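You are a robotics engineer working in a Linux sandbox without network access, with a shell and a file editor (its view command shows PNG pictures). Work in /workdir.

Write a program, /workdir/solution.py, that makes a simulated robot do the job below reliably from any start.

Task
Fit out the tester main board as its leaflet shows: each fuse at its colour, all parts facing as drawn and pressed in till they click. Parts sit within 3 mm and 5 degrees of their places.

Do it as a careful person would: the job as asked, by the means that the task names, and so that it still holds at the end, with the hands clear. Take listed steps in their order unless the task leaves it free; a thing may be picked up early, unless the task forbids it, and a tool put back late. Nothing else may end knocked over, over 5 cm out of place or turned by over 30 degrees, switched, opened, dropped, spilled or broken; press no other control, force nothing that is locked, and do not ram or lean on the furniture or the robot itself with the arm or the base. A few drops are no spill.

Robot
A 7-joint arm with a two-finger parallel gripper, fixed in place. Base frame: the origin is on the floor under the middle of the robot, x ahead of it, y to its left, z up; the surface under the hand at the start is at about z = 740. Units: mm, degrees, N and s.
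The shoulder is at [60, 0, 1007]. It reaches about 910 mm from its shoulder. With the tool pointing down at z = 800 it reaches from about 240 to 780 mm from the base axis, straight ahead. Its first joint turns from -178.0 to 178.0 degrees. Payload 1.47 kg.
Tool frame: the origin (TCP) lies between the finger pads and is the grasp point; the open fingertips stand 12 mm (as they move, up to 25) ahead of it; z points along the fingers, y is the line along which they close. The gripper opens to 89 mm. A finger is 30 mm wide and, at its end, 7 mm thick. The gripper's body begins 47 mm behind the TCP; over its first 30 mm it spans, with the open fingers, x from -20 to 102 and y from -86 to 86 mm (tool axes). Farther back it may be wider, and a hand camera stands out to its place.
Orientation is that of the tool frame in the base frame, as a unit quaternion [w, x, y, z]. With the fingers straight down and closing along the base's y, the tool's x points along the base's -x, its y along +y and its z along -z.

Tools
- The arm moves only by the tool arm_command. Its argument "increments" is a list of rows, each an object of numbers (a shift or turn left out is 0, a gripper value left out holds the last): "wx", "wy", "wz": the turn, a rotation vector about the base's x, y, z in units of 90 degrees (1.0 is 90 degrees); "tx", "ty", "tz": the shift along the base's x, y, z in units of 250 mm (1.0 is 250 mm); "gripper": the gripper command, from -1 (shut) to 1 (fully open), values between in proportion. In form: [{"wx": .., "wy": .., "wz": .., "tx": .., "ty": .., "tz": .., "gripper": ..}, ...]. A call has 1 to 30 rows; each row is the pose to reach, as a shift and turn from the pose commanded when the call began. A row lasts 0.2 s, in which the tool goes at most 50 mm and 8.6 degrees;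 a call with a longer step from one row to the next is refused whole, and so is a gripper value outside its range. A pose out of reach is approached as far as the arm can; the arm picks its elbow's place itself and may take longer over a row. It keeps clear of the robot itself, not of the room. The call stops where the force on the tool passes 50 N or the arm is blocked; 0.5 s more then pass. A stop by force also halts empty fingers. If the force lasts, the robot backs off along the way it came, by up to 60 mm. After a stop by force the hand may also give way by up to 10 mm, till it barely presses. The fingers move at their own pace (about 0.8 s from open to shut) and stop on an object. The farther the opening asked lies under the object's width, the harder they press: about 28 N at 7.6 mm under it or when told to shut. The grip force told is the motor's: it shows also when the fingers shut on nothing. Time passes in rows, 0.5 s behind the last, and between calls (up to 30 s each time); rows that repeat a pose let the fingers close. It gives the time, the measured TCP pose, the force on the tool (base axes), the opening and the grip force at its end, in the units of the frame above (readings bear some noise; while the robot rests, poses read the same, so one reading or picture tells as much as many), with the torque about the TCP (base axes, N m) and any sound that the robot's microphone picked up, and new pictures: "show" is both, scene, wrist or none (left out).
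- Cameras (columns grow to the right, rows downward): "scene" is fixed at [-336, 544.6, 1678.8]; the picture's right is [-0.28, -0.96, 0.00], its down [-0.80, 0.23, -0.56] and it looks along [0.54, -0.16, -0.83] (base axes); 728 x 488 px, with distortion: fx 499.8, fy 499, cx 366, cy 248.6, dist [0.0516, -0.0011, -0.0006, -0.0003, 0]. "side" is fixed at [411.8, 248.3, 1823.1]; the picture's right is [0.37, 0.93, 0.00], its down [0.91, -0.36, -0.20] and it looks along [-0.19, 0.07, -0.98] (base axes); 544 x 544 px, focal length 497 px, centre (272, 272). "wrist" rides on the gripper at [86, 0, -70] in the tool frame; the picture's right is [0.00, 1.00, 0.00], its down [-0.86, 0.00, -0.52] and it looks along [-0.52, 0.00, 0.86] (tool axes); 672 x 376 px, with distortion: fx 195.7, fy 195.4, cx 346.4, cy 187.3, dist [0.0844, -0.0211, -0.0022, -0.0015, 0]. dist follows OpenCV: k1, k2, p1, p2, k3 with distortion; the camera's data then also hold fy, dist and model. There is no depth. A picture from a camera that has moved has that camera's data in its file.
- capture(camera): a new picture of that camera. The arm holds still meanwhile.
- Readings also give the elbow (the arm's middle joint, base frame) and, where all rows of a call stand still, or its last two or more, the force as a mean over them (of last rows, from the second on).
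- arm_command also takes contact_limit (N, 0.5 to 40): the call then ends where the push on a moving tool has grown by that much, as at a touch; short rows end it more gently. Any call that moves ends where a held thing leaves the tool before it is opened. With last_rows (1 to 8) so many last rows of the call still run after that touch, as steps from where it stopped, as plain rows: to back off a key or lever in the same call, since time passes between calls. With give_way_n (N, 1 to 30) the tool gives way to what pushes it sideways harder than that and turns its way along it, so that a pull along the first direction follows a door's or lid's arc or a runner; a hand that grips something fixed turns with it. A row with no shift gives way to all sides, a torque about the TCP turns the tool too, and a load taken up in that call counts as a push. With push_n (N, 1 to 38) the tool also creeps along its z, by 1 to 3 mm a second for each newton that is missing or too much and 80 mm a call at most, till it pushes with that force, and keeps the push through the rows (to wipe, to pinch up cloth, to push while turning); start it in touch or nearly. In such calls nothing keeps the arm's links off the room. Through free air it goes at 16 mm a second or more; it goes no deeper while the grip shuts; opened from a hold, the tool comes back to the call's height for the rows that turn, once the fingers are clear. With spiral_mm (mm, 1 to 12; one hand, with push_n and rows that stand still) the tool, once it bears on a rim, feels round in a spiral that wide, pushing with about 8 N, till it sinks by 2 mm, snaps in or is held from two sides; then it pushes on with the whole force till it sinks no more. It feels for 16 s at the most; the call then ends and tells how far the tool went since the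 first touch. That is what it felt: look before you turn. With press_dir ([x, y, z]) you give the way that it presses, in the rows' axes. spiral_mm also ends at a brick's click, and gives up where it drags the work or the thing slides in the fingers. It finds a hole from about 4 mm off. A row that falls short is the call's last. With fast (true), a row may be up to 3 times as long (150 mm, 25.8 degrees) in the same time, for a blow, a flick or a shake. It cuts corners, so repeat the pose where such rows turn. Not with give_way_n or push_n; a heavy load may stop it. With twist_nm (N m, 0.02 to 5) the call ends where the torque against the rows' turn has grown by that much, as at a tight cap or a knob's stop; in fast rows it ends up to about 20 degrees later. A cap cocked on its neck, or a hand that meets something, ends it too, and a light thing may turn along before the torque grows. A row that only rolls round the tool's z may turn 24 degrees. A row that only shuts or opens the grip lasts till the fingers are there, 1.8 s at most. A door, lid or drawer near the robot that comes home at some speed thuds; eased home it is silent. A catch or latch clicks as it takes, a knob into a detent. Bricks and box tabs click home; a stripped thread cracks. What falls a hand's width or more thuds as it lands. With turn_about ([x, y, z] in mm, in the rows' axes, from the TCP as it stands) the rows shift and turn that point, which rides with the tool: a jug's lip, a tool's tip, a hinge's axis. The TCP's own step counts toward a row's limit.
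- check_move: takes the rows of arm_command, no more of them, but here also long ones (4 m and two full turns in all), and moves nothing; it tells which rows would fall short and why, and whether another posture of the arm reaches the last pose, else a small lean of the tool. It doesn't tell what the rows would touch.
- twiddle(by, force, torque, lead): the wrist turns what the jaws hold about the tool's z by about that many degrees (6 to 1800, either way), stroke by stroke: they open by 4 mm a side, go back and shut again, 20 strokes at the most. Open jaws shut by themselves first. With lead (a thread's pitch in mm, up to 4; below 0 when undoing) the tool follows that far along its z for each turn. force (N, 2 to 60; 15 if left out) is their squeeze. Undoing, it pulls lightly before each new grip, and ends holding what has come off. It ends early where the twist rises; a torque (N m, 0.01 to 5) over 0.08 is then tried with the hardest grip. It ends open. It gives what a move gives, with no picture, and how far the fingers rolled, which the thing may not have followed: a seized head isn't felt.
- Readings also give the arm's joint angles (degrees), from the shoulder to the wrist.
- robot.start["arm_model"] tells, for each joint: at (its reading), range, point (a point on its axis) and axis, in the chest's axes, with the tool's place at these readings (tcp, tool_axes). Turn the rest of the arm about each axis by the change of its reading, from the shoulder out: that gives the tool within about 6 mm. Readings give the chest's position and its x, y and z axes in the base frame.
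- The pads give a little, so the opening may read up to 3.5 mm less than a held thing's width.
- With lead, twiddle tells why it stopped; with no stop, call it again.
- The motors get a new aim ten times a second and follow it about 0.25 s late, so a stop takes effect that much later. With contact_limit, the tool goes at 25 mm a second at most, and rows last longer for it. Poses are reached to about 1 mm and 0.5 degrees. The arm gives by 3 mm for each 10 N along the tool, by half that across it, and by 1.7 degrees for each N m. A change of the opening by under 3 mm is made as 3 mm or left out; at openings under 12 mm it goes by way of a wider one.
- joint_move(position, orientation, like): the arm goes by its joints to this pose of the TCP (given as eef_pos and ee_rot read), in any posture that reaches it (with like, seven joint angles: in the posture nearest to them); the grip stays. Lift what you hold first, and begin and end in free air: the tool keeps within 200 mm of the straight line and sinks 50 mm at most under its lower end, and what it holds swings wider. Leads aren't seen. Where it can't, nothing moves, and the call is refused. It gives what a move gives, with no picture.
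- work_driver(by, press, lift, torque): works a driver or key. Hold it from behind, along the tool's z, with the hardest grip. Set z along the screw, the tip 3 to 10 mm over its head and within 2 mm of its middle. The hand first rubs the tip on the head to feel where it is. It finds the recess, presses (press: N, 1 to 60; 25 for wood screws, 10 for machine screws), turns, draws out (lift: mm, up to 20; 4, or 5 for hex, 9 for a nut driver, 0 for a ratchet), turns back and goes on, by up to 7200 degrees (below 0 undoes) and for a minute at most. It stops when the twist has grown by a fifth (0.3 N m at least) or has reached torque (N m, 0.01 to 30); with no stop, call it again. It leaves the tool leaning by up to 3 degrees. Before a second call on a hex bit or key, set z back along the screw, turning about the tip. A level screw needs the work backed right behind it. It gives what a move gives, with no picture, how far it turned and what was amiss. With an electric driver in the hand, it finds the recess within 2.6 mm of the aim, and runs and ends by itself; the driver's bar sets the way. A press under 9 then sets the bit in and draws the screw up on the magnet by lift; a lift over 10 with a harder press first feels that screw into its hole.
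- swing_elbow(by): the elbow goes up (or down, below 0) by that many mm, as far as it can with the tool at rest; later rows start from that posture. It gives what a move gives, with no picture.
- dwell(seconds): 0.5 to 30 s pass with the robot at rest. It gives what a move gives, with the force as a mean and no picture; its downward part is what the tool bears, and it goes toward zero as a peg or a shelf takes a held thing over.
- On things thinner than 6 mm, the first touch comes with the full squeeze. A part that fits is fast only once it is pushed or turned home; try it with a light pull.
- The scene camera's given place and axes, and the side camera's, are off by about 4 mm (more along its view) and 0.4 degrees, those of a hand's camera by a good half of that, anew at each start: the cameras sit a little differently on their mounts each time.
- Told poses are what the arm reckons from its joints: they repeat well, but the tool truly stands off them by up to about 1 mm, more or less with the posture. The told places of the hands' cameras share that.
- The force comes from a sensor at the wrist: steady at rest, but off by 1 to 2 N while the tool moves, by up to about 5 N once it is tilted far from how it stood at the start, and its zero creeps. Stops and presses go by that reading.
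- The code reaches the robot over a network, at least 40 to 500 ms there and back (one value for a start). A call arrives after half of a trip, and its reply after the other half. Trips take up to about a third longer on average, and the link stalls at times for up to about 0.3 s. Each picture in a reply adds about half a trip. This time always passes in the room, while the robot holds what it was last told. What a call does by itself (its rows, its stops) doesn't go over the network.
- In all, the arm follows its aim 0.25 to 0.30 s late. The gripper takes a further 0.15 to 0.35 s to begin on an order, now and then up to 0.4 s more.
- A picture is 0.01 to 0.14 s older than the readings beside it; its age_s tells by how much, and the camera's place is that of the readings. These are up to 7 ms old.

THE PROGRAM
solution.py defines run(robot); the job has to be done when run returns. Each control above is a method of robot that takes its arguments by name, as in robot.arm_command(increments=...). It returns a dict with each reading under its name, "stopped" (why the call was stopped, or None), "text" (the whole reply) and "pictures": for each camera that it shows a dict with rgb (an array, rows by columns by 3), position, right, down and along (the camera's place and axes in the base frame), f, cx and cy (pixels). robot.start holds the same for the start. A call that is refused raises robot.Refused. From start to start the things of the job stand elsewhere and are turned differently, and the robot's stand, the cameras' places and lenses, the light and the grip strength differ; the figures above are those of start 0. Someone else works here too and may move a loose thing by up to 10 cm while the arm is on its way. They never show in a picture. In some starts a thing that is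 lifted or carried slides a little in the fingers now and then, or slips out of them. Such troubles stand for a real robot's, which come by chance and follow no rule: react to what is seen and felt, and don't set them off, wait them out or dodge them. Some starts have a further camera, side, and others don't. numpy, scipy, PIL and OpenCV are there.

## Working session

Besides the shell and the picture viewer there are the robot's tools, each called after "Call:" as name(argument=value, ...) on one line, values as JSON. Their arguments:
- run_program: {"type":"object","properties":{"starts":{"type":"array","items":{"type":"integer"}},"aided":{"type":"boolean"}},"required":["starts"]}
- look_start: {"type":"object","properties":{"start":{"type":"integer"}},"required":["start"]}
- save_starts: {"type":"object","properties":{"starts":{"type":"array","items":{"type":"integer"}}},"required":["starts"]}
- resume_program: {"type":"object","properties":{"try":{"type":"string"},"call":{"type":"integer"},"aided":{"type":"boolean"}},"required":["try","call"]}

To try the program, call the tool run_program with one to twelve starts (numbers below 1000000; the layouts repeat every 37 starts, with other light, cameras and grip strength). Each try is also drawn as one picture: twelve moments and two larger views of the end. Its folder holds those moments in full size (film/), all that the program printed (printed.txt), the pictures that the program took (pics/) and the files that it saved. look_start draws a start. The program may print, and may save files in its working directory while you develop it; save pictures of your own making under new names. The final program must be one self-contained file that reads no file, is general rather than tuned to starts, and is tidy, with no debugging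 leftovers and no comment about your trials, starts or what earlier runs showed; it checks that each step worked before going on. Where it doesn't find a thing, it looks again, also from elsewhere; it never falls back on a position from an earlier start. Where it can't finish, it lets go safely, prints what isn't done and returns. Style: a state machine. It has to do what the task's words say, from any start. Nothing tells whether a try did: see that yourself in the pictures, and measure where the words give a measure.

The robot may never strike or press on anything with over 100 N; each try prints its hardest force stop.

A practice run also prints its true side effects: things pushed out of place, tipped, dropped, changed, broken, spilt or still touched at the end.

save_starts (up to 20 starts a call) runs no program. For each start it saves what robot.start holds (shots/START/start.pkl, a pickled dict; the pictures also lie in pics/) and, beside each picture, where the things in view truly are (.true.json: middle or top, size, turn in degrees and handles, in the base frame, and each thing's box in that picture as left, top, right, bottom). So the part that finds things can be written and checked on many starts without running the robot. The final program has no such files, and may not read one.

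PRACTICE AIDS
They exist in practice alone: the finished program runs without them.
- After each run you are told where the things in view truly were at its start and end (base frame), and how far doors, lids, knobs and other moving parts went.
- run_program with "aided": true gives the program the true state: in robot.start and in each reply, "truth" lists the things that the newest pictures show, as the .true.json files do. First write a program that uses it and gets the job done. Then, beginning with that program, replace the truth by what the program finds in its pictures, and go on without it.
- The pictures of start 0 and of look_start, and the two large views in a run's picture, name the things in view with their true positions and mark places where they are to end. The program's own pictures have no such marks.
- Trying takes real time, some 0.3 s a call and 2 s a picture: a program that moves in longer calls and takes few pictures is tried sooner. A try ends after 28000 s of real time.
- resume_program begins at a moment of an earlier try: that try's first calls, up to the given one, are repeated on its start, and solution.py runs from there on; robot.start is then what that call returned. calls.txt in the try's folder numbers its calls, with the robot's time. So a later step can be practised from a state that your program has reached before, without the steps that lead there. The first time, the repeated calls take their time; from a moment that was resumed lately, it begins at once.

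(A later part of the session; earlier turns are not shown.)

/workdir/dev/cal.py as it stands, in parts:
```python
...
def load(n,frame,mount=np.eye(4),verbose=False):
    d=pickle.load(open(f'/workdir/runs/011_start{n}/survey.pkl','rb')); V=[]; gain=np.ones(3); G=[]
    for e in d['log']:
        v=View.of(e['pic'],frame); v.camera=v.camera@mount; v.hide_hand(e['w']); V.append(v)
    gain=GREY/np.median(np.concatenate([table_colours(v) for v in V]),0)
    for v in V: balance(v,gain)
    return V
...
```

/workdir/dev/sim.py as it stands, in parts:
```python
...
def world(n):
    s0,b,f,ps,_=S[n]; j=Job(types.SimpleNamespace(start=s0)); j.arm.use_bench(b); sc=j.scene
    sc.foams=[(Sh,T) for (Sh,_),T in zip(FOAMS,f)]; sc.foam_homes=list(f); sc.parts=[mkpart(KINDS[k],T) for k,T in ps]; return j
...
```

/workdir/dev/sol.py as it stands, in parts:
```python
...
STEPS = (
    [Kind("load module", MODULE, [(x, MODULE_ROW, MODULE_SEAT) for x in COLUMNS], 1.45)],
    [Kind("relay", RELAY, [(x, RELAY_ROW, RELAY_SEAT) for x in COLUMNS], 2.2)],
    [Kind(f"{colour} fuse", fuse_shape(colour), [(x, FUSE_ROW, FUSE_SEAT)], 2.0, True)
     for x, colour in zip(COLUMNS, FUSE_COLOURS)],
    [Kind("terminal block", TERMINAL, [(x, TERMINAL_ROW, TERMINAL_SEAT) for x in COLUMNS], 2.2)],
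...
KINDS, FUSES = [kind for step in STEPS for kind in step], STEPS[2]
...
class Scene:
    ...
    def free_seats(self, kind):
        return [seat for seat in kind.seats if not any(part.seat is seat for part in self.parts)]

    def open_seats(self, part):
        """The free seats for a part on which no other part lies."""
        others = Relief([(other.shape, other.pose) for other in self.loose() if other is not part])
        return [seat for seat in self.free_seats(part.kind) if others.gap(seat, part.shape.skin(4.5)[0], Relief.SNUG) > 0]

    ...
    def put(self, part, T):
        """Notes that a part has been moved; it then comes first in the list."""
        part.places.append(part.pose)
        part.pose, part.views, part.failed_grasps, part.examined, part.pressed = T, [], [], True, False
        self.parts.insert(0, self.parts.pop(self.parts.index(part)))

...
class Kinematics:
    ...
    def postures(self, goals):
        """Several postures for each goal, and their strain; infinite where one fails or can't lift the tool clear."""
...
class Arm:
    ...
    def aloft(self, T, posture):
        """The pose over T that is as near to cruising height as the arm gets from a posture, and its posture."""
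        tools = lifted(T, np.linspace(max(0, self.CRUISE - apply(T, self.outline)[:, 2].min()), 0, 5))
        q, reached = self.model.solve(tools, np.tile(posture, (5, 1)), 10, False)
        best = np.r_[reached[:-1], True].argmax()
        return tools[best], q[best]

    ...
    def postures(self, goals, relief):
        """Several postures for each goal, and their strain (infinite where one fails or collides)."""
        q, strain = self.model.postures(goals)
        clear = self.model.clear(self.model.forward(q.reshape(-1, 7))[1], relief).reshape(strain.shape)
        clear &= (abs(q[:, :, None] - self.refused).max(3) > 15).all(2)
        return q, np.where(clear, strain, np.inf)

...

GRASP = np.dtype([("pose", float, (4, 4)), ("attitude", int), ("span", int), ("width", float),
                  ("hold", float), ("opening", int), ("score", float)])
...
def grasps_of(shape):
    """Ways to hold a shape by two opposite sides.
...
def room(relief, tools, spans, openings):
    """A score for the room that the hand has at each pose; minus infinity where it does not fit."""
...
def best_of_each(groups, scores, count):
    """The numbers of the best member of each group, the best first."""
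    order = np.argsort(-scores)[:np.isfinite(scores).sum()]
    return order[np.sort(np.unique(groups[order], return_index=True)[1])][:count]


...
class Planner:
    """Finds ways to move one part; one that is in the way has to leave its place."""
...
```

```bash
cd /workdir; dmesg 2>/dev/null | tail -3; cat /sys/fs/cgroup/memory.events 2>/dev/null; cat /sys/fs/cgroup/memory.peak /sys/fs/cgroup/memory.max 2>/dev/null; python3 dev/lg.py 040_start94 | cut -c1-170
```

```text
===== 040_start94
SURVEY 19 parts 17 cpu22 missing [] mount [1.9,0.2,4,-0,-0,-0]
(1 fine)
[165s] PLAN load module [275,-158,0] up[0.0,0.0,1.0] x h15 +14 8>8 s3.9 IN 4 cpu1 q 2.67 l 859
  push False 13 from [0.2,0.2,9.5] to [-0.1,-0.5,5.5,0,-0.2,0.1] 6s Fmax [0.2,-2.6,4.5]
[220s] PLAN load module [360,24,0] up[-0.0,0.0,1.0] x h15 +14 8>8 s3.5 IN 60 cpu1 q 2.86 l 1261
  confirm 24 False [0,0,0] q [-2,-1.9] a 819
  EXAMINE [360,24,0] [25, 26, 27] cpu2 dropped [('load module', [360.0, 24.0, -0.0], (-1.7))]
    new load module [342,89,0] [-0,0,1] q 3.35 l 1342
(1 fine)
[294s] PLAN relay [-65,85,10] up[-0.0,1.0,-0.0] x h7 +4 -15>-15 s-4.3 park[-142,-125]up[0,1,0] cpu1 q 3.97 l 478
  ease left 6.06 [-0.6,0.5,6] F [0,-0.2,-0.1] stop 5
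[320s] PLAN terminal block [95,-36,7] up[-0.0,1.0,-0.0] z h5 +14 -8>-7 s-4.3 park[155,-128]up[0,1,0] cpu0 q 3.96 l 728
  TROUBLE the part slipped out of the fingers [109,-35,133] w 0.00 stop 4: the held thing left the tool; the commanded pose is now the measured one [44,14,5,114,-10,55,-6
  EXAMINE [109,-35,0] [33, 34, 35] cpu1 dropped []
    new terminal block [105,-36,7.1] [0,1,0] q 3.78 l 824
(1 fine)
[383s] PLAN load module [178,12,-2] up[0.0,1.0,-0.0] x h9 +14 1>1 s-5.4 park[217,-124]up[0,1,0] cpu0 q 3.27 l 739
  slide [-2,0]
(1 fine)
[445s] PLAN load module [100,-130,0] up[0.0,0.0,1.0] x h15 +14 8>8 s3.4 IN -52 cpu0
  push False 13 from [0.2,-0.8,8.5] to [-0.2,-1,5.8,0.2,0.2,-0.5] 6s Fmax [0.6,-3,6.6]
[509s] PLAN relay [-155,-125,-3] up[0.0,1.0,-0.0] x h14 +14 -30>60 s-0.1 park[-155,-125]up[0,0,1] cpu0
  ease left 2.44 [0.3,0.2,2.4] F [-0.2,-0.3,1.5] stop 5
(1 fine)
[588s] PLAN relay [-157,34,2] up[0.0,1.0,-0.3] x h18 +14 -7>7 s-2.7 park[-142,-125]up[0,1,0] cpu1 q 4.29 l 473
  slide [-2,0]
(2 fine)
[700s] PLAN relay [-333,61,-3] up[0.0,1.0,-0.0] x h0 +0 20>20 s-8.0 DRAG park[-364,19]up[0,1,0] cpu2 q 4.26 l 560
  confirm 54 False [0,0,0] q [3.9,3.4] a 1139
  EXAMINE [-333,61,-3.2] [55, 56, 57] cpu1 dropped []
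    [-0,-0,-0,0,0,-0] relay [-333,61,-3.2] [0,1,-0] q 4.33 l 586
[726s] PLAN relay [-333,61,-3] up[0.0,1.0,-0.0] x h0 +0 20>20 s-8.0 DRAG park[-364,19]up[0,1,0] cpu2 q 4.33 l 586
  confirm 58 False [0,0,0] q [4.3,3.9] a 1126
  EXAMINE [-363,31,-3.2] [59, 60, 61] cpu0 dropped []
    [1,-0.6,0,-0,-0.1,0.1] relay [-362,30,-3.2] [0,1,-0] q 4.38 l 910
(1 fine)
[804s] PLAN relay [-155,-125,-3] up[0.0,1.0,-0.0] x h14 +14 45>-45 s0.4 park[-155,-125]up[0,0,1] cpu0
  inhand 65 [1.2,-0,5.9,-0,7.6,0] c 2.23 e 0.47 a 1047 w 27.90 [1.9,1.9,3.2]
  replan relay [-155,-124,-3] up[0.0,1.0,-0.0] x h14 +14 38>38 s-2.2 park[39,-141]up[0,1,0]
(3 fine)
SURVEY 19 parts 17 cpu11 missing [] mount [1.9,0.2,4,-0,-0,-0]
(1 fine)
SURVEY 19 parts 17 cpu10 missing [] mount [1.9,0.2,4,-0,-0,-0]
(1 fine)
[1132s] PLAN green fuse [-245,-75,11] up[-0.0,-0.0,1.0] x h12 +14 0>0 s3.6 IN -108 cpu1 q 4.05 l 1722
  HANG
  wait 1194.20 [-240,-76,50] F [0.2,0.4,-0.6] w 29.30
  wait 1322.80 [-240,-76,51] F [0.2,0,-0.3] w 29.30
  wait 1448.70 [-240,-75,51] F [0,0.1,-0.7] w 29.30
  HANG done 323.80
  ease left 33.11 [-1.2,0.3,33] F [-0.3,-0.7,-1] stop 1
  TROUBLE something is in the way of the green fuse [-110,-20.2,91] w 29.70 stop 1ed by as much as was asked; the commanded pos [67,26,1,103,0,50,22]
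  replan BACK
  ease left 15.06 [-0.6,0.1,15] F [-0.3,-0.5,-1.1] stop 4
  EXAMINE [-245,-75,10.9] [111, 112, 113] cpu0 dropped []
    [0.1,-1.5,2.1,1.8,-0.7,0.6] green fuse [-245,-76,13] [-0,0,1] q 4.11 l 2290
  EXAMINE [-108,-20,14.7] [114, 115, 116] cpu0 dropped []
  EXAMINE [-241,-75,47] [117, 118, 119] cpu1 dropped []
    [-0.1,0.1,-0,-0,0.1,-0.4] green fuse [-245,-76,13] [-0,0,1] q 4.06 l 2381
[1551s] PLAN green fuse [-245,-76,13] up[-0.0,0.0,1.0] x h12 +14 -2>0 s3.6 IN -108 cpu0
  HANG
  wait 1665.20 [-242,-77,52] F [0.1,0.4,-0.7] w 29.30
  wait 1794.00 [-241,-77,51] F [0,-0.1,-0.7] w 29.30
  wait 1919.90 [-241,-77,52] F [0.1,-0.1,-0.7] w 29.30
  wait 2045.70 [-241,-77,53] F [-0,-0.1,-0.7] w 29.30
  wait 2171.90 [-241,-77,52] F [0.1,0,-0.7] w 29.30
  HANG done 701.60
  ease left 34.52 [-0.4,-1.1,35] F [-0.9,-1.4,0.9] stop 1
  TROUBLE something is in the way of the green fuse [-110,-20.5,93] w 29.70 stop 1ed by as much as was asked; the commanded pos [68,26,0,103,-0,51,23]
  replan BACK
  ease left 12.55 [0.2,-0.6,12.5] F [-0.1,-0.4,-0.9] stop 5
  EXAMINE [-245,-76,13] [122, 123, 124] cpu1 dropped []
    [-1.6,-1.8,3.8,0.7,0.4,-0.5] green fuse [-246,-78,16.8] [-0,0,1] q 3.98 l 2271
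  EXAMINE [-108,-20,14.7] [125, 126, 127] cpu0 dropped []
  EXAMINE [-241,-77,48] [128, 129, 130] cpu1 dropped []
    [-0.1,0.1,-0.2,0.1,0,0.1] green fuse [-246,-78,16.6] [-0.1,0,1] q 3.85 l 2201
[2337s] PLAN green fuse [-246,-78,17] up[-0.1,0.0,1.0] x h12 +14 -3>0 s3.6 IN -108 cpu0
  HANG
  wait 2390.70 [-240,-76,52] F [0.2,0,-0.3] w 29.30
  wait 2519.70 [-241,-76,52] F [0.2,-0.2,-0.3] w 29.30
  wait 2645.80 [-241,-77,51] F [0.5,-0.2,-0.2] w 29.30
  wait 2771.60 [-241,-76,52] F [0.7,-0.3,-0] w 29.30
  HANG done 450.00
  ease left 36.16 [-0.9,-0.8,36] F [-1.3,-1.7,2.3] stop 1
  TROUBLE something is in the way of the green fuse [-110,-20.5,95] w 29.70 stop 1ed by as much as was asked; the commanded pos [68,25,0,103,-1,50,24]
  replan BACK
  ease left 11.60 [0.6,-0.2,11.6] F [0.5,-1.2,0.3] stop 5
  EXAMINE [-246,-78,16.6] [133, 134, 135] cpu1 dropped []
    [-2.3,-1.1,2.5,0.5,0.3,-0.5] green fuse [-249,-79,19.1] [-0.1,-0,1] q 3.98 l 2314
  EXAMINE [-108,-20,14.7] [136, 137, 138] cpu0 dropped []
  EXAMINE [-241,-76,48] [139, 140, 141] cpu1 dropped []
    [-0,-0.1,-0,-0.3,-0.2,-0.3] green fuse [-249,-79,19.1] [-0.1,-0,1] q 3.95 l 2337
SURVEY 19 parts 17 cpu11 missing [] mount [1.9,0.2,4,-0,-0,-0]
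[2980s] PLAN green fuse [-249,-79,19] up[-0.1,-0.0,1.0] x h12 +14 3>0 s3.6 IN -108 cpu0
  HANG
  wait 3105.50 [-242,-77,52] F [0.2,-0,-0.8] w 29.30
  wait 3234.20 [-242,-77,52] F [0.1,-0,-1.1] w 29.30
  wait 3360.30 [-241,-77,50] F [0.4,-0.1,-1.2] w 29.30
  HANG done 449.60
  EXAMINE [-241,-77,47] [163, 164, 165] cpu0 dropped []
[3501s] PLAN red fuse [-291,-18,10] up[-0.0,0.0,1.0] x h12 +14 1>0 s3.7 IN -52 cpu1 q 4.09 l 2167
  confirm 166 True [8.2,3.5,-0.9] q [0.6,3.8] a 520
(4 fine)
[3665s] PLAN yellow fuse [-10,-130,-11] up[0.0,1.0,0.1] x h7 +14 -34>52 s-3.9 IN 4 cpu0
  swing False [26,3,30,137,-141,15,147] [53,-14,3,157,-66,7,-104] []
(1 fine)
[3747s] PLAN terminal block [90,-130,0] up[0.0,0.0,1.0] x h16 +14 0>0 s4.3 IN -108 cpu1
  inhand 180 [-3.1,0.6,2.9,-0,0.9,-0] c 2.51 e 0.50 a 810 w 30.80 [3.2,2.8,4.1,3.7]
  replan terminal block [89,-130,0] up[0.0,0.0,1.0] x h16 +14 -1>-1 s4.3 IN -108
  push False 30 from [-0,0.3,5.9] to [-0.3,-1.5,-4.4,-0.1,-0.3,-0.2] 20s Fmax [0.5,-2.4,28.5]
  PRESS False 32 from [-0.1,0.8,8.3] to [-0,0.8,-4.7,0,0,0] 8s Fmax [-0,-0,0.1]
  EXAMINE [-108,-58,16.4] [182, 183, 184] cpu2 dropped [('terminal block', [-107.0, -58.0, 16.0], (0.6))]
    [1.4,-4.8,-0.3,-1.8,-23.2,-0.5] controller [-74,-110,-1.8] [-0.3,-0,1] q 2.93 l 2067
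    new terminal block [-115,-105,-6.8] [-0,1,0] q 4.23 l 717
(2 fine)
[3924s] PLAN terminal block [341,135,-2] up[-0.0,1.0,0.0] x h13 +14 -29>60 s-0.7 park[110,-130]up[0,0,1] cpu1 q 3.56 l 490
  inhand 190 [-1.4,0.4,4.8,0,0.9,-0] c 2.15 e 0.64 a 533 w 30.80 [2.2,1.9,2.6,3.2]
  replan terminal block [342,136,-2] up[-0.0,1.0,0.0] x h13 +14 -30>59 s-0.7 park[110,-130]up[0,0,1]
[3960s] PLAN terminal block [110,-130,0] up[0.0,0.0,1.0] x h16 +14 0>0 s4.3 IN -52 cpu1
  confirm 192 True [5,0.4,1] q [2.3,3.5] a 722
[3970s] PLAN terminal block [115,-130,0] up[0.0,0.0,1.0] x h16 +14 0>0 s4.3 IN -52 cpu1
  inhand 194 [-8.3,0.6,8,-0,10.9,-0] c 2.23 e 0.38 a 824 w 30.80 [2.6,2.3,3.5,3.2]
  replan terminal block [116,-130,0] up[0.0,0.0,1.0] x h16 +14 -11>-11 s3.8 IN -52
  push False 30 from [-0.1,-0.6,5.8] to [-0.3,1.1,-5.6,0.3,0.2,-0.2] 18s Fmax [0.6,-0.7,27.2]
  PRESS False 32 from [0.3,0.4,8.4] to [0.2,0.3,-4.8,0,0,0] 8s Fmax [0.1,-0,-0]
  EXAMINE [-52,-58,16.4] [196, 197, 198] cpu1 dropped [('terminal block', [-55.0, -53.0, 13.0], (1.3))]
    [0.2,0.2,0.2,0.9,-1.8,0.3] controller [-73,-109,-1.6] [-0.3,-0,0.9] q 2.91 l 1770
    new terminal block [-53,-37,14.2] [0,-0.8,-0.5] q 3.87 l 119
(1 fine)
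[4090s] PLAN terminal block [160,-125,-7] up[0.0,-1.0,-0.0] x h10 +14 45>-45 s-0.4 IN -52 cpu1
  swing False [65,-0,-3,141,-108,13,-59] [60,7,2,130,-47,68,136] []
  push False 13 from [-0.7,-0.2,10.1] to [-0.5,-1.6,6.5,-0.2,0,0.3] 8s Fmax [1.1,-3.9,15.6]
(1 fine)
[4191s] PLAN terminal block [100,-130,0] up[0.0,0.0,1.0] x h16 +14 0>0 s4.2 IN 4 cpu1
  push False 13 from [-0.6,-0.2,10.3] to [-0,-0.1,6.3,0.4,0.2,0] 6s Fmax [0,-3.2,4.6]
(4 fine)
[4399s] PLAN controller [-5,-130,-5] up[0.0,0.0,1.0] x h13 +14 0>0 s3.1 IN 113 cpu0
  push False 13 from [-1,-0,8.8] to [-0.2,0.5,5.6,-0.4,-0.1,0.1] 8s Fmax [0.3,-4.5,13.9]
END 4497.50 pictures 221 cpu 161.12 troubles 4
```

```bash
cd /workdir; python3 dev/lg.py 040_start88 | cut -c1-170
```

```text
===== 040_start88
SURVEY 19 parts 17 cpu26 missing [] mount [2.4,-0.5,2,-0,-0,-0.1]
(4 fine)
[262s] PLAN load module [164,-137,0] up[0.0,-0.0,1.0] x h10 +14 -22>-23 s2.1 IN 60 cpu0 q 1.98 l 1077
  confirm 28 False [0,0,0] q [1.4,1.4] a 858
  EXAMINE [164,-137,0] [29, 30, 31] cpu1 dropped []
    [0.2,0.2,-0,-0,-0,0.3] load module [164,-137,0] [0,0,1] q 2.25 l 1060
[281s] PLAN load module [164,-137,0] up[0.0,0.0,1.0] x h10 +14 -23>-23 s2.1 IN 60 cpu0 q 2.25 l 1060
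  confirm 32 False [0,0,0] q [1.4,1.5] a 858
  inhand 33 [0.6,0.1,0.5,-0,0,-0] c -0.17 e 0.54 a 898 w 29.90 [1.2,1,1.2,1.1]
(3 fine)
[420s] PLAN relay [-355,-120,7] up[0.0,0.0,1.0] x h18 +14 -8>-8 s4.6 IN -52 cpu1
  TROUBLE the part slipped out of the fingers [-357,-122,133] w 0.00 stop 5: the held thing left the tool; the commanded pose is now the measured one [57,5,2,124,-8,54,-5
  EXAMINE [-357,-122,0] [41, 42, 43] cpu1 dropped []
    new relay [-355,-120,6.8] [-0,-0,1] q 4.60 l 77
(4 fine)
[588s] PLAN relay [-241,115,-3] up[0.0,1.0,-0.0] x h0 +0 0>0 s-7.8 DRAG park[-299,143]up[0,1,0] cpu1 q 4.03 l 313
  EXAMINE [-286,143,-3.4] [53, 54, 55] cpu1 dropped []
    [0.3,-0.2,0.3,0.1,0.4,1.4] relay [-285,143,-3.2] [0,1,-0] q 4.04 l 635
    [0.1,-0.1,0,-0,-0,-0.6] orange fuse [-329,149,-10.5] [0,-1,0.1] q 3.93 l 3026
[617s] PLAN relay [-285,143,-3] up[0.0,1.0,-0.0] x h18 +14 0>0 s-6.7 park[-368,-120]up[0,1,0] cpu2
  ease left 6.24 [0.4,-0.3,6.2] F [0.2,-0.9,0.4] stop 5
[648s] PLAN relay [-355,-120,-3] up[0.0,1.0,-0.0] x h17 +14 -23>67 s0.1 park[-355,-120]up[0,0,1] cpu0
  inhand 59 [-1,0.4,5.5,0,3.1,-0] c 2.32 e 0.57 a 836 w 28.10 [1.6,1.6,3.1,2.3]
  replan relay [-355,-120,-3] up[0.0,1.0,-0.0] x h17 +14 -26>64 s-0.1 park[-355,-50]up[0,0,1]
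  ease left 1.54 [0.5,-0.2,1.4] F [0,-2.9,-0.2] stop 5
[681s] PLAN relay [-355,-50,7] up[0.0,0.0,1.0] x h18 +14 -8>-8 s4.5 IN 60 cpu1
  inhand 62 [-0.5,1,4.9,0,1.6,0] c 2.21 e 0.47 a 1094 w 28.10 [2,2,3.3]
  replan relay [-355,-50,7] up[0.0,0.0,1.0] x h18 +14 -9>-9 s4.5 IN 60
[726s] PLAN red fuse [-287,-15,10] up[0.0,0.0,1.0] x h12 +14 1>0 s3.7 IN -52 cpu1 q 3.75 l 1906
  inhand 65 [-2.6,0.3,5.9,0,1.9,-0] c 1.25 e 0.53 a 699 w 29.20 [1.2,1.2,2.7]
  replan red fuse [-287,-15,10] up[0.0,0.0,1.0] x h12 +14 -1>-2 s3.7 IN -52
  push False 6 from [-0.4,0,13.8] to [-0.7,0.4,10.3,-0.1,0,-0.1] 5s Fmax [0.2,-1.7,7.2]
  push False 6 from [-0.2,1.6,14.4] to [0.1,2,10.4,-0.1,0,-0.1] 6s Fmax [-0.4,-1.9,8.7]
(7 fine)
[1001s] PLAN yellow fuse [-355,-10,-11] up[0.0,1.0,0.1] x h7 +14 49>-37 s-6.1 IN 4 cpu2
  swing False [-12,-25,-6,166,-113,-9,-81] [52,-4,0,147,-67,56,49] []
  swing False [-12,-25,-6,166,-113,-9,-81] [52,-4,0,147,-67,56,49] []
  swing False [-12,-25,-6,166,-113,-9,-81] [24,-26,2,167,-82,27,-18] []
[1038s] PLAN yellow fuse [-355,-85,-11] up[0.0,1.0,0.1] x h7 +14 49>-37 s-6.8 IN 4 cpu2
  swing False [3,-24,21,164,123,-8,79] [22,-10,-4,147,41,53,87] []
  swing False [3,-24,21,164,123,-8,79] [22,-10,-4,147,41,53,87] []
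  swing False [3,-24,21,164,123,-8,79] [6,-44,3,170,60,35,98] []
[1070s] PLAN yellow fuse [185,-65,-11] up[0.0,1.0,0.1] x h7 +14 42>-45 s-8.9 IN 4 cpu2
  swing False [9,-32,-22,167,-138,2,-57] [17,24,-40,110,-1,90,155] []
  swing False [9,-32,-22,167,-138,2,-57] [33,-14,-20,154,-59,64,68] []
  swing False [9,-32,-22,167,-138,2,-57] [33,-14,-20,154,-59,64,69] []
[1101s] PLAN yellow fuse [155,-130,-11] up[0.0,1.0,0.1] x h7 +14 49>-37 s-8.0 IN 4 cpu2
  swing False [2,-23,20,161,133,-8,67] [25,-8,-19,148,-42,78,149] []
  swing False [2,-23,20,161,133,-8,67] [25,-8,-19,148,-42,78,149] []
  swing False [2,-23,20,161,133,-8,67] [-14,-38,-12,169,45,43,90] []
(1 fine)
[1161s] PLAN yellow fuse [185,-65,-11] up[0.0,1.0,0.1] x h6 +14 -42>45 s-10.1 IN 4 cpu2
  EXAMINE [185,-65,-10.5] [92, 93, 94] cpu1 dropped []
    [0.9,0.5,-0,-0,-0,-0.2] yellow fuse [186,-64,-10.5] [0,1,0.1] q 4.16 l 3560
(4 fine)
SURVEY 19 parts 17 cpu5 missing [] mount [2.4,-0.5,2,-0,-0,-0.1]
(1 fine)
SURVEY 19 parts 17 cpu9 missing [] mount [2.4,-0.5,2,-0,-0,-0.1]
(9 fine)
[1598s] PLAN terminal block [372,-74,-6] up[0.0,1.0,-0.0] SKEW x h12 +14 1>1 s-6.3 park[325,141]up[0,1,0] cpu3 q 4.13 l 649
  PUT_ASIDE
  PUT_ASIDE done 0.00
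  EXAMINE [325,135,-6.8] [146, 147, 148] cpu0 dropped []
    [-2,0.9,-0,-0,0,0.5] terminal block [323,136,-6.8] [0,1,0] q 4.14 l 942
[1644s] PLAN terminal block [323,136,-7] up[0.0,1.0,0.0] x h10 +14 -30>60 s-2.7 park[-355,10]up[0,0,1] cpu1
  ease left 1.53 [-0.9,0.7,-1] F [0.8,-0.9,-0.3]
(1 fine)
[1719s] PLAN terminal block [162,84,-7] up[-0.0,1.0,-0.0] z h0 +0 -20>-20 s-7.7 DRAG park[192,78]up[0,1,0] cpu2 q 3.98 l 595
  EXAMINE [192,83,-6.6] [154, 155, 156] cpu1 dropped []
    [-10.9,1.2,-0.1,-0.2,-0.2,0.2] terminal block [181,85,-6.8] [-0,1,0] q 4.07 l 937
    [0.2,1.2,0.6,0.9,-1,-0.1] yellow fuse [195,36,-10] [0,1,0] q 4.01 l 3364
(4 fine)
[1879s] PLAN controller [-131,-158,-5] up[0.0,0.0,1.0] y h8 +14 -15>-15 s1.3 IN 113 cpu1 q 2.31 l 1351
  push False 13 from [-0.5,0.2,8.3] to [0.1,1,5.7,-0.1,0.1,0] 6s Fmax [1.2,-3.7,13.9]
END 1954.80 pictures 171 cpu 134.90 troubles 1
```

```bash
cd /workdir; python3 dev/lg.py 040_start76 | cut -c1-150 | tail -120
```

```text
===== 040_start76
SURVEY 19 parts 17 cpu23 missing [] mount [3.8,-0.9,-0.4,-0.2,-0.2,-0]
[77s] PLAN load module [99,56,13] up[0.0,-0.0,1.0] x h15 +14 7>8 s4.0 IN -108 cpu1 q 3.38 l 981
  push False 13 from [-0.2,0,8.4] to [-0.2,-0.1,5.8,0.1,-0.1,-0.4] 6s Fmax [0.3,-2.8,8.8]
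  push False 13 from [-0.1,-0.3,8.4] to [-0.3,-0.6,5.5,0.4,0,0.2] 6s Fmax [0.1,-3.5,9.2]
(2 fine)
[220s] PLAN load module [348,157,0] up[-0.0,0.0,1.0] x h10 +14 -23>-23 s2.6 IN 4 cpu1 q 2.79 l 1526
  push False 13 from [-0.2,0.4,8.7] to [0.4,1.1,5.9,0.4,0,-0] 5s Fmax [-0,-1.9,6.9]
(3 fine)
[371s] PLAN relay [-69,-108,0] up[1.0,-0.0,-0.0] y h10 +14 -38>53 s-0.4 IN 60 cpu1 q 4.28 l 92
  EXAMINE [-69,-108,-0.2] [33, 34, 35] cpu2 dropped []
    [0.1,0.3,-0,0,-0,-0.2] relay [-69,-108,-0.2] [1,-0,-0] q 4.33 l 86
    [-0,0.2,0.8,1.4,-0.4,0.4] relay [-90,-135,-2.6] [0,1,-0] q 4.41 l 467
[385s] PLAN relay [-69,-108,0] up[1.0,-0.0,-0.0] y h10 +14 45>-45 s-0.5 IN 60 cpu0 q 4.33 l 86
  slide [0,2]
[432s] PLAN relay [-90,-135,-3] up[0.0,1.0,-0.0] x h18 +14 -32>60 s-1.8 park[-20,-130]up[0,0,1] cpu1 q 4.41 l 467
  swing False [106,20,-22,120,-36,86,146] [71,-23,-8,166,-57,10,-118] []
(2 fine)
[534s] PLAN relay [-120,-130,-3] up[0.0,1.0,-0.0] x h17 +14 -30>60 s0.3 park[-50,-130]up[0,0,1] cpu0
  ease left 5.57 [-0.7,0.1,5.5] F [-0.6,0.7,1] stop 5
(2 fine)
SURVEY 19 parts 17 cpu20 missing [] mount [3.8,-0.9,-0.4,-0.2,-0.2,-0]
[689s] PLAN relay [-358,-129,-3] up[0.0,1.0,-0.0] x h15 +14 -38>52 s0.6 park[-355,-125]up[0,0,1] cpu0 q 4.40 l 486
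  ease left 2.13 [0.1,-0.2,2.1] F [-0.3,0.7,0.2] stop 5
(1 fine)
[780s] PLAN green fuse [-173,-160,-10] up[0.0,1.0,0.1] x h8 +14 57>-30 s-1.3 IN -108 cpu1 q 3.82 l 2737
  push False 6 from [0.1,-0.3,14.3] to [1,-1.2,12.2,0.3,0.1,0] 5s Fmax [0.1,-2.3,7.2]
  push False 6 from [-0.4,1.2,14.7] to [-0.5,1.4,13.1,0.3,0.2,0.1] 4s Fmax [0.4,-1.5,6.5]
(3 fine)
[924s] PLAN orange fuse [-85,-130,-11] up[0.0,1.0,0.1] x h7 +14 49>-37 s-3.7 IN 60 cpu0
  swing False [-5,0,41,136,-142,-8,-44] [79,-12,11,155,-71,48,131] []
  swing False [-5,0,41,136,-142,-8,-44] [39,-15,19,157,-122,16,56] []
  swing False [-5,0,41,136,-142,-8,-44] [39,-15,19,157,-122,16,56] []
[956s] PLAN orange fuse [-15,-125,-11] up[0.0,1.0,0.1] x h7 +14 49>-37 s-3.4 IN 60 cpu0
  swing False [97,0,-44,136,147,-8,40] [78,-19,-34,155,62,20,69] []
[999s] PLAN yellow fuse [-170,-21,-9] up[0.0,-1.0,0.0] z h5 +8 -7>-8 s-6.4 park[-157,-121]up[0,-1,0] cpu1 q 3.93 l 3018
  ease left 2.30 [0.3,0.5,2.2] F [-0.1,-0.3,0.1] stop 5
  WIDTH 21.60 33.90
  PUT_ASIDE
  PUT_ASIDE done 0.00
  EXAMINE [-155,-125,-10.5] [84, 85, 86] cpu0 dropped []
    [-2.2,2.9,1.1,1.6,1,-0.3] yellow fuse [-157,-122,-9.6] [0,-1,0] q 4.06 l 3417
[1038s] PLAN yellow fuse [-157,-122,-10] up[0.0,-1.0,0.0] x h10 +14 -1>-3 s-5.5 park[-89,-128]up[0,-1,0] cpu0
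  ease left 5.51 [0.2,0.5,5.5] F [-0.1,0.6,1] stop 5
[1066s] PLAN yellow fuse [-85,-130,-11] up[0.0,-1.0,0.1] x h7 +14 49>-38 s-4.6 IN 4 cpu0
  swing False [32,-5,9,147,-90,-3,-92] [60,-19,-7,162,88,34,-128] []
  swing False [32,-5,9,147,-90,-3,-92] [47,-14,13,156,-7,18,-92] []
  swing False [32,-5,9,147,-90,-3,-92] [47,-15,13,156,-6,18,-92] []
(1 fine)
[1138s] PLAN terminal block [269,-159,-6] up[0.0,1.0,-0.0] x h12 +14 60>-30 s-0.8 park[180,-125]up[0,0,1] cpu2 q 4.39 l 510
  ease left 6.11 [-0.3,0.5,6.1] F [-0.6,0,0.8] stop 5
(1 fine)
[1171s] PLAN terminal block [182,-124,0] up[0.0,0.0,1.0] x h16 +14 -8>-8 s4.1 IN -108 cpu1
  push False 13 from [-0.5,0.4,10.2] to [-0.9,0.1,6.2,0,-0.1,-0] 7s Fmax [0.8,-3.9,15.1]
[1213s] PLAN terminal block [108,-112,-6] up[-0.0,1.0,-0.0] x h6 +14 -38>52 s-1.5 park[90,-130]up[0,0,1] cpu1 q 4.53 l 699
  confirm 98 False [0,0,-0] q [-2.6,-2.6] a 743
  EXAMINE [108,-112,-5.9] [99, 100, 101] cpu3 dropped [('terminal block', [108.0, -109.0, -4.0], (-2.7))]
    new terminal block [65,-129,-6.8] [0,1,-0] q 4.38 l 743
(5 fine)
[1404s] PLAN terminal block [384,1,-7] up[-0.0,1.0,0.0] x h15 +14 0>0 s-3.1 park[340,-126]up[0,1,0] cpu0 q 4.59 l 761
  TROUBLE the part slipped out of the fingers [339,-119,33] w 0.00 stop 1: the held thing left the tool; the commanded pose is now the measured one [5
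  EXAMINE [339,-119,0] [114, 115, 116] cpu3 dropped []
    new terminal block [342,-119,-6.1] [-0,1,-0] q 4.46 l 652
(3 fine)
SURVEY 19 parts 17 cpu4 missing [] mount [3.8,-0.9,-0.4,-0.2,-0.2,-0]
[1601s] PLAN controller [-244,173,-5] up[0.0,0.0,1.0] x h0 +0 -40>-40 s-10.2 DRAG park[-289,158]up[0,0,1] cpu1 q 2.81 l 1973
  EXAMINE [-290,157,-6.4] [141, 142, 143] cpu1 dropped [('controller', [-293.0, 159.0, -5.0], (-1.1))]
    new controller [-261,171,-1.2] [0.9,0,0.4] q 2.72 l 1637
[1642s] PLAN controller [-261,171,-1] up[0.9,0.0,0.4] y h0 +0 20>20 s-13.4 DRAG park[-260,158]up[1,0,0] cpu1
  EXAMINE [-260,156,-2.2] [145, 146, 147] cpu2 dropped [('controller', [-265.0, 162.0, -2.0], (0.7))]
    new controller [-267,170,-0.9] [1,0,-0.2] q 3.16 l 432
[1672s] PLAN controller [-267,170,-1] up[1.0,0.0,-0.2] y h0 +0 20>20 s-17.5 DRAG park[-266,156]up[1,0,0] cpu2
  EXAMINE [-268,154,-1.1] [149, 150, 151] cpu2 dropped [('controller', [-265.0, 158.0, -1.0], (0.6))]
    new controller [-268,168,-0.3] [1,0,-0.1] q 3.20 l 452
[1707s] PLAN controller [-268,168,0] up[1.0,0.0,-0.1] z h0 +0 -20>-20 s-21.3 DRAG park[-282,155]up[1,0,0] cpu2
  EXAMINE [-283,153,-1] [153, 154, 155] cpu1 dropped [('controller', [-283.0, 158.0, -1.0], (1.2))]
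    new controller [-286,163,-4.7] [-0,0,-1] q 3.90 l 85
(3 fine)
[1764s] PLAN controller [-286,163,-5] up[-0.0,0.0,-1.0] SKEW x h12 +14 -15>-15 s-23.6 park[160,-125]up[0,0,-1] cpu2
  ease left 1.50 [-0.2,0.4,1.4] F [-0.6,0.2,-0.1]
  PUT_ASIDE
  PUT_ASIDE done 0.00
  !! stop 2: the held thing left the tool; the commanded pose is now the measured one [] [-287,161,62] w 12.10 F [-0.6,0.1,-0.8] [78,60,-3,53,-11,58,-
  TROUBLE stopped while lifting [-287,161,62] w 12.10 stop 2: the held thing left the tool; the commanded pose is now the measured one [78,60,-3,53,-1
  TROUBLE the part slipped out of the fingers [-287,161,123] w 0.00  [78,57,-2,49,-11,66,-123]
  EXAMINE [-287,161,0] [157] cpu0 dropped []
    new controller [-282,154,29.5] [-0.1,-0.7,-0.7] q 2.95 l 152
  EXAMINE [160,-125,-2.3] [158, 159, 160] cpu1 dropped []
SURVEY 19 parts 17 cpu4 missing [] mount [3.8,-0.9,-0.4,-0.2,-0.2,-0]
(1 fine)
[1901s] PLAN controller [-286,162,-3] up[-0.0,0.0,-1.0] SKEW x h12 +14 -8>-8 s-27.8 park[-155,-125]up[0,0,-1] cpu2
  PUT_ASIDE
  PUT_ASIDE done 0.00
  EXAMINE [-155,-125,-4.6] [181, 182, 183] cpu3 dropped [('controller', [-150.0, -124.0, -5.0], (1.1))]
    new controller [-142,-123,-4.7] [-0,-0,-1] q 3.95 l 160
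(2 fine)
[2002s] PLAN controller [330,-125,-5] up[-0.0,0.0,1.0] x h13 +14 0>0 s4.0 IN 113 cpu0
  confirm 188 False [0,0,0] q [1.3,1.3] a 1203
  EXAMINE [330,-125,-4.7] [189, 190, 191] cpu2 dropped []
    [-2.3,4.1,-0,-0,0,0.8] controller [328,-121,-4.7] [0,0,1] q 2.48 l 1889
[2023s] PLAN controller [328,-121,-5] up[0.0,0.0,1.0] x h13 +14 0>0 s4.0 IN 113 cpu1
  TROUBLE the part slipped out of the fingers [133,11.6,133] w 0.00 the held thing left the tool; the commanded pose is now the measured one [35,12,2,
  EXAMINE [133,11.6,0] [193, 194, 195] cpu2 dropped []
    new controller [179,65,4] [-0,-0.4,-0.9] q 4.05 l 248
[2057s] PLAN controller [179,65,4] up[-0.0,-0.4,-0.9] x h7 +14 -6>15 s-41.4 park[330,-125]up[0,0,-1] cpu2
  EXAMINE [179,65,4] [196, 197, 198] cpu2 dropped []
    [-0.2,-0.1,0.1,-0.5,0.5,-0.1] controller [179,65,4.2] [-0,-0.3,-0.9] q 4.18 l 438
[2073s] PLAN controller [179,65,4] up[-0.0,-0.3,-0.9] x h7 +14 -6>15 s-41.4 park[330,-125]up[0,0,-1] cpu2
  ease left 7.69 [-0.2,0.6,7.7] F [-1.3,-0.1,-0.4] stop 5
[2101s] PLAN controller [330,-125,-5] up[-0.0,0.0,-1.0] y h5 +14 -15>66 s-7.0 park[330,-127]up[-1,0,0] cpu2
  swing False [56,-4,-68,153,107,51,-152] [2,12,0,117,13,62,42] []
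[2133s] PLAN controller [330,-125,-1] up[-1.0,0.0,-0.2] y h6 +14 -24>55 s-1.7 park[261,-131]up[0,0,1] cpu1
  confirm 203 False [0,0,0] q [1.5,1.6] a 1361
(1 fine)
SURVEY 19 parts 17 cpu3 missing [] mount [3.8,-0.9,-0.4,-0.2,-0.2,-0]
(1 fine)
SURVEY 19 parts 17 cpu3 missing [] mount [3.8,-0.9,-0.4,-0.2,-0.2,-0]
(1 fine)
END 2365.90 pictures 247 cpu 187.18 troubles 4
```

```bash
cd /workdir; cat dev/sim.py; cat dev/rj.py; python3 - <<'E'
import pickle,glob,numpy as np
s=pickle.load(open('runs/040_start88/start.pkl','rb'))
print(s['arm_model']['range'],s['arm_model']['at'],s['arm_model']['point'],s['arm_model']['axis'],s['arm_model']['tcp'])
Q=[]
for f in glob.glob('runs/0[234]*/events.pkl'):
    h=open(f,'rb')
    try:
        while True: e=pickle.load(h); Q.append(e['joints'])
    except Exception: pass
Q=np.unique(np.array(Q).round(),axis=0); print(len(Q),Q.min(0),Q.max(0))
print(Q[np.argsort(Q[:,5])[:30]].astype(int).tolist())
print(Q[np.argsort(-Q[:,3])[:12]].astype(int).tolist())
E
grep -h "swing False" runs/039*/log.txt runs/040*/log.txt | awk '{print $3}' | uniq -c | awk '{printf "%s×%s ",$2,$1}'; echo; grep -h refused runs/040*/log.txt | sort | uniq -c
```

```text
"""plan chains with perfect execution: sim.py THRESH layouts..."""
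import pickle,sys,time,types
from sol import *
S=pickle.load(open('/workdir/dev/scenes.pkl','rb'))
def mkpart(k,T): return Part(k,types.SimpleNamespace(pose=T,quality=4,lead=999),[])
def desc(p):
    g=p.grasp; a=p.part.pose@g['pose']; b=p.goal@g['pose']; lean=lambda T:f"{np.degrees(np.arccos(min(1,-T[2,2])))*np.sign(T[2,0]+1e-6):.0f}"
    return f"{p.part.kind.name[-10:]} {p.part.middle.round().astype(int).tolist()} up{p.part.pose[2,:3].round(1).tolist()} ".replace(', ',',')+f"{'SKEW ' if np.isnan(g['width']) else ''}{'xyz'[abs(g['pose'][:3,1]).argmax()]} h{g['hold']:.0f} +{g['opening']-g['span']} {lean(a)}>{lean(b)} s{p.score:.1f} "+(p.manner.upper()+' ')*(p.manner!='pick')+(f'IN {p.seat[0,3]:.0f}' if p.seat is not None else f"park{p.goal[:2,3].round().astype(int).tolist()} up{p.goal[2,:3].round(1).tolist()}".replace(' ',''))
def world(n):
    s0,b,f,ps,_=S[n]; j=Job(types.SimpleNamespace(start=s0)); j.arm.use_bench(b); sc=j.scene
    sc.foams=[(Sh,T) for (Sh,_),T in zip(FOAMS,f)]; sc.foam_homes=list(f); sc.parts=[mkpart(KINDS[k],T) for k,T in ps]; return j
def settle(p,T):
    if hasattr(p.shape,'rests') and abs(p.shape.lowest(T)-TABLE)<3: return at_rest(p.shape,T)[0]
    return T
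def chain(j,steps=STEPS):
    sc=j.scene; log=[]; stuck=[]
    for step in steps:
        for it in range(60):
            due=[p for p in sc.loose() if p.kind in step]
            if not due: break
            plan=j.next_plan(due)
            if not plan: [sc.parts.remove(p) for p in due]; stuck+=due; break
            p=plan.part; log.append((p,plan.score,desc(plan))); p.moves+=1
            sc.put(p,plan.goal if plan.seat is not None else settle(p,plan.goal)); p.seat=plan.seat
    return log,stuck
if __name__=='__main__':
    for n in (list(map(int,sys.argv[2:])) or S):
        j=world(n); t=time.time(); log,stuck=chain(j)
        print(n,'moves',len(log),'cpu',round(time.time()-t),'STUCK'*bool(stuck),[(p.kind.name,p.middle.round().tolist()) for p in stuck],flush=True)
        seen={}
        for p,s,d in log:
            seen[p]=seen.get(p,0)+1
            if (s<float(sys.argv[1]) or p.moves>3) and seen[p]<7: print('    ',d)
"""offline Job from an event of a run"""
from rp import *
import os
class FR:
    Refused=KeyError
    def __init__(s,start): s.start=start
def job_at(r,e):
    f=r.d+'/start.pkl'; s0=pickle.load(open(f if os.path.exists(f) else f"/workdir/shots/{r.d.split('start')[1]}/start.pkl",'rb'))
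    j=Job(FR(s0)); a=j.arm; a.use_bench(e['bench']); j.scene,part=r.scene(e); T=e['bench']@e['tool']
    a.reply={'eef_pos':T[:3,3],'ee_rot':np.roll(Rotation.from_matrix(T[:3,:3]).as_quat(),1),'joint angles':e['joints'],'grip_width':e['width']}
    return j,part
[[-175.0, 175.0], [-116.0, 118.0], [-175.0, 175.0], [-3.0, 181.0], [-175.0, 175.0], [-95.0, 178.0], [-175.0, 175.0]] [85.91, -44.02, -47.51, 119.2, -30.96, 93.37, -134.27] [[60.0, 0.0, 0.0], [60.0, 0.0, 0.0], [45.5, -203.1, 210.7], [85.9, -180.4, 235.3], [350.2, 34.0, 321.9], [350.2, 34.0, 321.9], [403.3, 88.3, 224.9]] [[0.0, 0.0, 1.0], [-0.9975, 0.0713, 0.0], [-0.0496, -0.6931, 0.7191], [-0.6359, 0.5771, 0.5124], [0.6965, 0.7152, 0.0589], [-0.7163, 0.6977, -0.0013], [0.001, -0.0009, -1.0]] [403.5, 88.2, 75.1]
5014 [ -96.  -36.  -68.   30. -161.  -27. -169.] [145.  73.  70. 171. 156. 128. 169.]
[[93, 25, -9, 131, 68, -27, -30], [143, 46, -66, 135, -42, -16, 2], [145, 38, -68, 136, -45, -11, -1], [87, 0, -35, 135, 150, -9, 36], [75, 8, -7, 145, -60, -5, -126], [53, 5, -11, 146, -78, -3, -105], [0, 6, 39, 137, -148, -2, -39], [47, 4, -6, 138, -93, -2, -90], [51, 2, -8, 149, -64, -2, -118], [90, 6, -39, 137, 156, -1, 31], [32, 3, 10, 147, -74, -1, -109], [21, 0, 6, 149, -93, -1, -89], [75, 3, 2, 142, 129, -1, 52], [41, 11, 2, 131, -124, 0, -57], [-4, 9, 43, 138, -149, 1, -40], [41, 6, 1, 143, 87, 2, 90], [64, -9, -6, 158, -95, 2, -83], [56, -8, 3, 157, -102, 2, -75], [21, -7, -6, 160, -11, 3, 10], [-16, -8, -19, 160, -7, 3, 1], [-16, -10, -2, 162, -21, 3, 22], [-16, -9, -3, 162, -20, 3, 21], [-1, 0, 8, 149, -71, 3, -103], [32, -6, -13, 158, 19, 3, -25], [79, 12, -3, 137, 66, 3, 110], [43, -7, 6, 154, -26, 3, -151], [-36, -2, 6, 153, 0, 3, 1], [26, 2, 1, 150, -7, 4, 9], [55, 1, 8, 150, 5, 4, -6], [23, -21, -35, 164,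 -135, 4, -60]]
[[-50, -32, 34, 171, -12, 24, 72], [58, -24, 17, 170, 21, 9, -13], [36, -26, -17, 170, -37, 12, 33], [36, -26, -16, 170, -36, 12, 33], [60, -24, 15, 170, 23, 8, -16], [-23, -23, 26, 170, 47, 12, 138], [12, -32, -4, 169, 35, 40, -98], [26, -29, -12, 169, -54, 16, -116], [-26, -34, 25, 169, 38, 23, 146], [-16, -36, -2, 169, 30, 54, -117], [69, -21, -2, 169, -20, 8, 24], [69, -21, -1, 169, -21, 8, 26]]
[66,13,-8,125,-102,9,-67]×1 [4,12,47,134,-159,24,155]×1 [106,20,-22,120,-36,86,146]×1 [-5,0,41,136,-142,-8,-44]×3 [97,0,-44,136,147,-8,40]×1 [32,-5,9,147,-90,-3,-92]×3 [56,-4,-68,153,107,51,-152]×1 [-9,16,4,126,77,59,-136]×1 [75,0,-4,140,-97,18,-63]×1 [68,-1,7,142,-112,10,33]×1 [75,0,-4,140,-97,18,-63]×1 [70,-0,-1,140,-73,15,-88]×1 [77,26,-14,110,-42,86,141]×1 [29,-2,-1,142,-48,18,-109]×1 [14,-6,6,148,-45,13,-118]×1 [6,-8,4,147,-124,7,-48]×1 [11,-8,13,148,-119,5,36]×1 [6,-8,4,147,-124,7,-48]×1 [7,-9,5,153,-36,8,-134]×1 [-24,-22,67,154,139,-9,84]×3 [82,5,0,136,-103,29,129]×1 [106,26,-16,107,-28,89,146]×1 [-12,-25,-6,166,-113,-9,-81]×3 [3,-24,21,164,123,-8,79]×3 [9,-32,-22,167,-138,2,-57]×3 [2,-23,20,161,133,-8,67]×3 [26,3,30,137,-141,15,147]×1 [65,-0,-3,141,-108,13,-59]×1 
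     42   refused it found no way there; nothing moved
```

```bash
cd /workdir/dev; export OMP_NUM_THREADS=1 OPENBLAS_NUM_THREADS=1; cat rp.py | head -40; cat > /tmp/o1.py <<'E'
from sim import *
j=world(14); sc=j.scene; a=j.arm
print(a.bench[:3,3].round(), a.model.shoulder.round())
for p in list(sc.parts):
    if p.kind in (STEPS[0]+STEPS[1]):
        s=sc.open_seats(p) or sc.free_seats(p.kind); sc.put(p,s[0]); p.seat=s[0]
    elif p.kind not in FUSES: sc.parts.remove(p)
f=[p for p in sc.parts if p.kind.name=='yellow fuse'][0]
pl=Planner(a,sc,f); seat=f.kind.seats[0]
G=grasps_of(f.shape); G=G[(G['span']>25)&(G['span']<32)&(G['hold']>5.5)]
tools=seat@G['pose']; r=room(pl.relief,tools,G['span'],G['span']+8)
L=best_of_each(G['attitude'],r+G['score'],99)
q,st=a.postures(tools[L],pl.relief)
rows=[]
for i,k in enumerate(L):
    T=tools[k]; lean=np.degrees(np.arctan2(-T[1,2],-T[2,2])); b=st[i].argmin()
    top,qa=a.aloft(T,q[i,b])
    rows.append((round(lean),'cam'+('+y' if T[1,0]>0 else '-y'),round(G['hold'][k]),round(r[k],1),round(st[i,b],1),q[i,b].round().astype(int).tolist(),qa.round().astype(int).tolist()))
for x in sorted(rows): print(*x)
E
python3 - < /tmp/o1.py
```

```text
from det import *
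from PIL import Image
class Run:
    def __init__(s,d):
        s.d=sorted(glob.glob(f'/workdir/runs/{d}*'))[0]; s.E=[]; f=open(s.d+'/events.pkl','rb')
        while True:
            try: s.E.append(pickle.load(f))
            except Exception: break
        s.files=[f for f in sorted(glob.glob(s.d+'/pics/*_wrist.png'),key=lambda f:int(f.split('/')[-1].split('_')[0])) if not f.endswith('/000_wrist.png')]
        s.looks={e['n']:e for e in s.E if e['tag']=='look'}; s.first=next((e for e in s.E if e['tag']=='survey'),None)
    def view(s,n):
        e=s.looks[n]; f=s.files[n-1]; p=json.load(open(f[:-3]+'json')); p['rgb']=np.array(Image.open(f).convert('RGB'))
        c=e if e['gain'] is not None else s.first
        v=View.of(p,inv(c['bench'])); v.camera=v.camera@c['mount']; v.hide_hand(e['width'] if e['hidden'] else None,inv(LENS@c['mount'])); balance(v,c['gain']); v.n=n; return v
    def scene(s,e):
        sc=Scene(); sc.foams=[(S,T) for (S,_),T in zip(FOAMS,e['foams'])]; sc.foam_homes=list(e['foams']); sc.parts=[mkpart(KINDS[k],T) for k,T,_ in e['parts']]
        for p,(k,T,seated) in zip(sc.parts,e['parts']):
            if seated: p.seat=min(p.kind.seats,key=lambda S:norm((S-T)[:3,3]))
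        return sc,(None if e['part'] is None else sc.parts[e['part']])
    def inhand(s,n):
        e=next(e for e in s.E if e['tag']=='inhand' and e['n']==n); sc,p=s.scene(e); v=s.view(n)
        return e,p,v,sc.bodies(p)+[(finger_shape(round(e['width'])),e['tool'])]
def show(p,k=2): return cv2.resize((255*(p.rgb.clip(0,255)/255)**.75).astype(np.uint8),None,fx=k,fy=k,interpolation=cv2.INTER_CUBIC)
if __name__=='__main__':
    r=Run(sys.argv[2]); ims=[]
    for n in map(int,sys.argv[3:]):
        if sys.argv[1]=='h':
            e,p,v,b=r.inhand(n); q=v.patch(apply(e['expected'],p.shape.middle[None])[0],32,3).against(b)
            ims+=[show(q,1),overlay(q,p.shape,e['expected'],1),overlay(q,p.shape,e['fit'],1)]
        elif sys.argv[1]=='p':
            e=r.looks[n]; sc,p=r.scene(e); q=r.view(n).patch(p.middle,48,2).against(sc.bodies(p)); ims+=[show(q,1),overlay(q,p.shape,p.pose,1)]
        else: ims.append(show(r.view(n),1))
    sheet(ims,2 if sys.argv[1]=='f' else 6,'/tmp/a.png')
[435.  19. 754.] [  19. -375.  253.]
-68 cam+y 11 -1.8 inf [39, -50, -126, 176, 0, -10, -109] [34, -50, -135, 176, -10, -10, -110]
-60 cam+y 11 -1.2 inf [76, -50, -104, 176, 17, -10, -76] [75, -50, -107, 176, 12, -10, -74]
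-60 cam-y 7 -2.2 inf [-66, -50, 105, 176, -12, -10, -102] [-67, -50, 108, 176, -7, -10, -104]
-53 cam+y 11 -0.8 inf [84, -37, -74, 176, 31, -10, -39] [84, -37, -74, 176, 31, -10, -39]
-53 cam-y 11 -1.2 inf [-75, -47, 85, 176, -22, -10, -126] [-74, -47, 86, 176, -21, -10, -125]
-45 cam+y 9 -0.5 4.7 [55, -18, -63, 166, -162, 24, 148] [25, -31, -38, 167, -137, 9, 117]
-45 cam-y 9 -0.5 4.6 [42, -13, -45, 165, -167, 22, -20] [13, -30, -25, 165, -139, 3, -56]
-38 cam+y 10 -0.3 3.5 [56, -14, -63, 160, -153, 13, 141] [6, -23, -22, 164, -116, -2, 100]
-38 cam-y 10 -0.3 3.2 [55, -13, -61, 160, -154, 12, -37] [6, -23, -21, 164, -117, -2, -79]
-30 cam+y 10 -0.1 3.2 [64, -15, -77, 159, -125, 8, 107] [21, -29, -33, 171, -63, 10, 47]
-30 cam-y 10 -0.1 3.1 [62, -12, -74, 158, -129, 6, -66] [18, -29, -30, 171, -60, 9, -135]
-23 cam+y 11 -0.1 1.7 [3, -5, -16, 164, -69, -4, 57] [23, -28, -29, 168, -38, 18, 29]
-23 cam-y 11 -0.1 1.9 [11, -5, -24, 164, -72, -3, -121] [26, -29, -32, 167, -41, 19, -148]
-15 cam+y 12 -0.0 0.4 [1, -8, 1, 166, -4, 7, 6] [2, -23, 0, 163, -1, 25, 4]
-15 cam-y 12 -0.0 1.3 [37, -9, -42, 164, -32, 9, -154] [36, -27, -39, 161, -34, 29, -153]
-8 cam+y 12 0.0 0.0 [2, -6, 0, 159, -1, 19, 3] [2, -18, 0, 156, 0, 34, 3]
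-8 cam-y 12 0.0 1.9 [65, -12, -68, 158, -30, 22, -156] [54, -28, -54, 154, -36, 41, -151]
0 cam+y 12 0.0 0.0 [2, -2, 0, 152, 0, 30, 2] [2, -12, 0, 149, 0, 43, 2]
0 cam-y 12 0.0 2.6 [85, -19, -87, 150, -34, 36, -152] [66, -26, -63, 148, -31, 50, -153]
7 cam+y 12 0.0 0.0 [2, 2, 0, 145, 0, 40, 2] [2, -7, 0, 142, 0, 53, 2]
7 cam-y 12 0.0 3.0 [97, -31, -96, 142, -41, 51, -147] [81, -29, -76, 140, -32, 60, -152]
15 cam+y 11 -0.0 0.0 [2, 7, 0, 138, 1, 50, 2] [2, -1, 0, 135, 1, 62, 2]
15 cam-y 11 -0.0 3.4 [105, -33, -102, 136, -36, 60, -150] [92, -28, -86, 133, -27, 68, -155]
22 cam+y 11 -0.1 0.0 [2, 11, 0, 131, 1, 60, 1] [2, 4, 0, 128, 1, 70, 2]
22 cam-y 11 -0.1 3.8 [112, -35, -107, 129, -33, 68, -151] [103, -29, -95, 127, -25, 76, -156]
30 cam+y 11 -0.1 0.0 [2, 17, 0, 124, 1, 69, 1] [2, 10, 0, 121, 1, 79, 1]
30 cam-y 11 -0.1 4.4 [120, -39, -113, 122, -30, 77, -152] [114, -32, -104, 120, -23, 84, -155]
37 cam+y 10 -0.8 0.0 [2, 24, 0, 114, 1, 79, 1] [2, 18, 0, 112, 1, 88, 1]
37 cam-y 10 -0.8 2.1 [-30, 29, 35, 114, -12, 80, -167] [-32, 22, 37, 112, -8, 88, -169]
45 cam+y 9 -1.3 0.0 [2, 30, 0, 110, 1, 85, 1] [2, 21, 0, 108, 1, 97, 1]
45 cam-y 9 -1.1 1.7 [-32, 38, 38, 106, -15, 90, -164] [-33, 31, 41, 104, -12, 98, -165]
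52 cam-y 7 -1.7 1.4 [-33, 45, 41, 101, -18, 98, -160] [-35, 38, 45, 100, -14, 105, -161]
```

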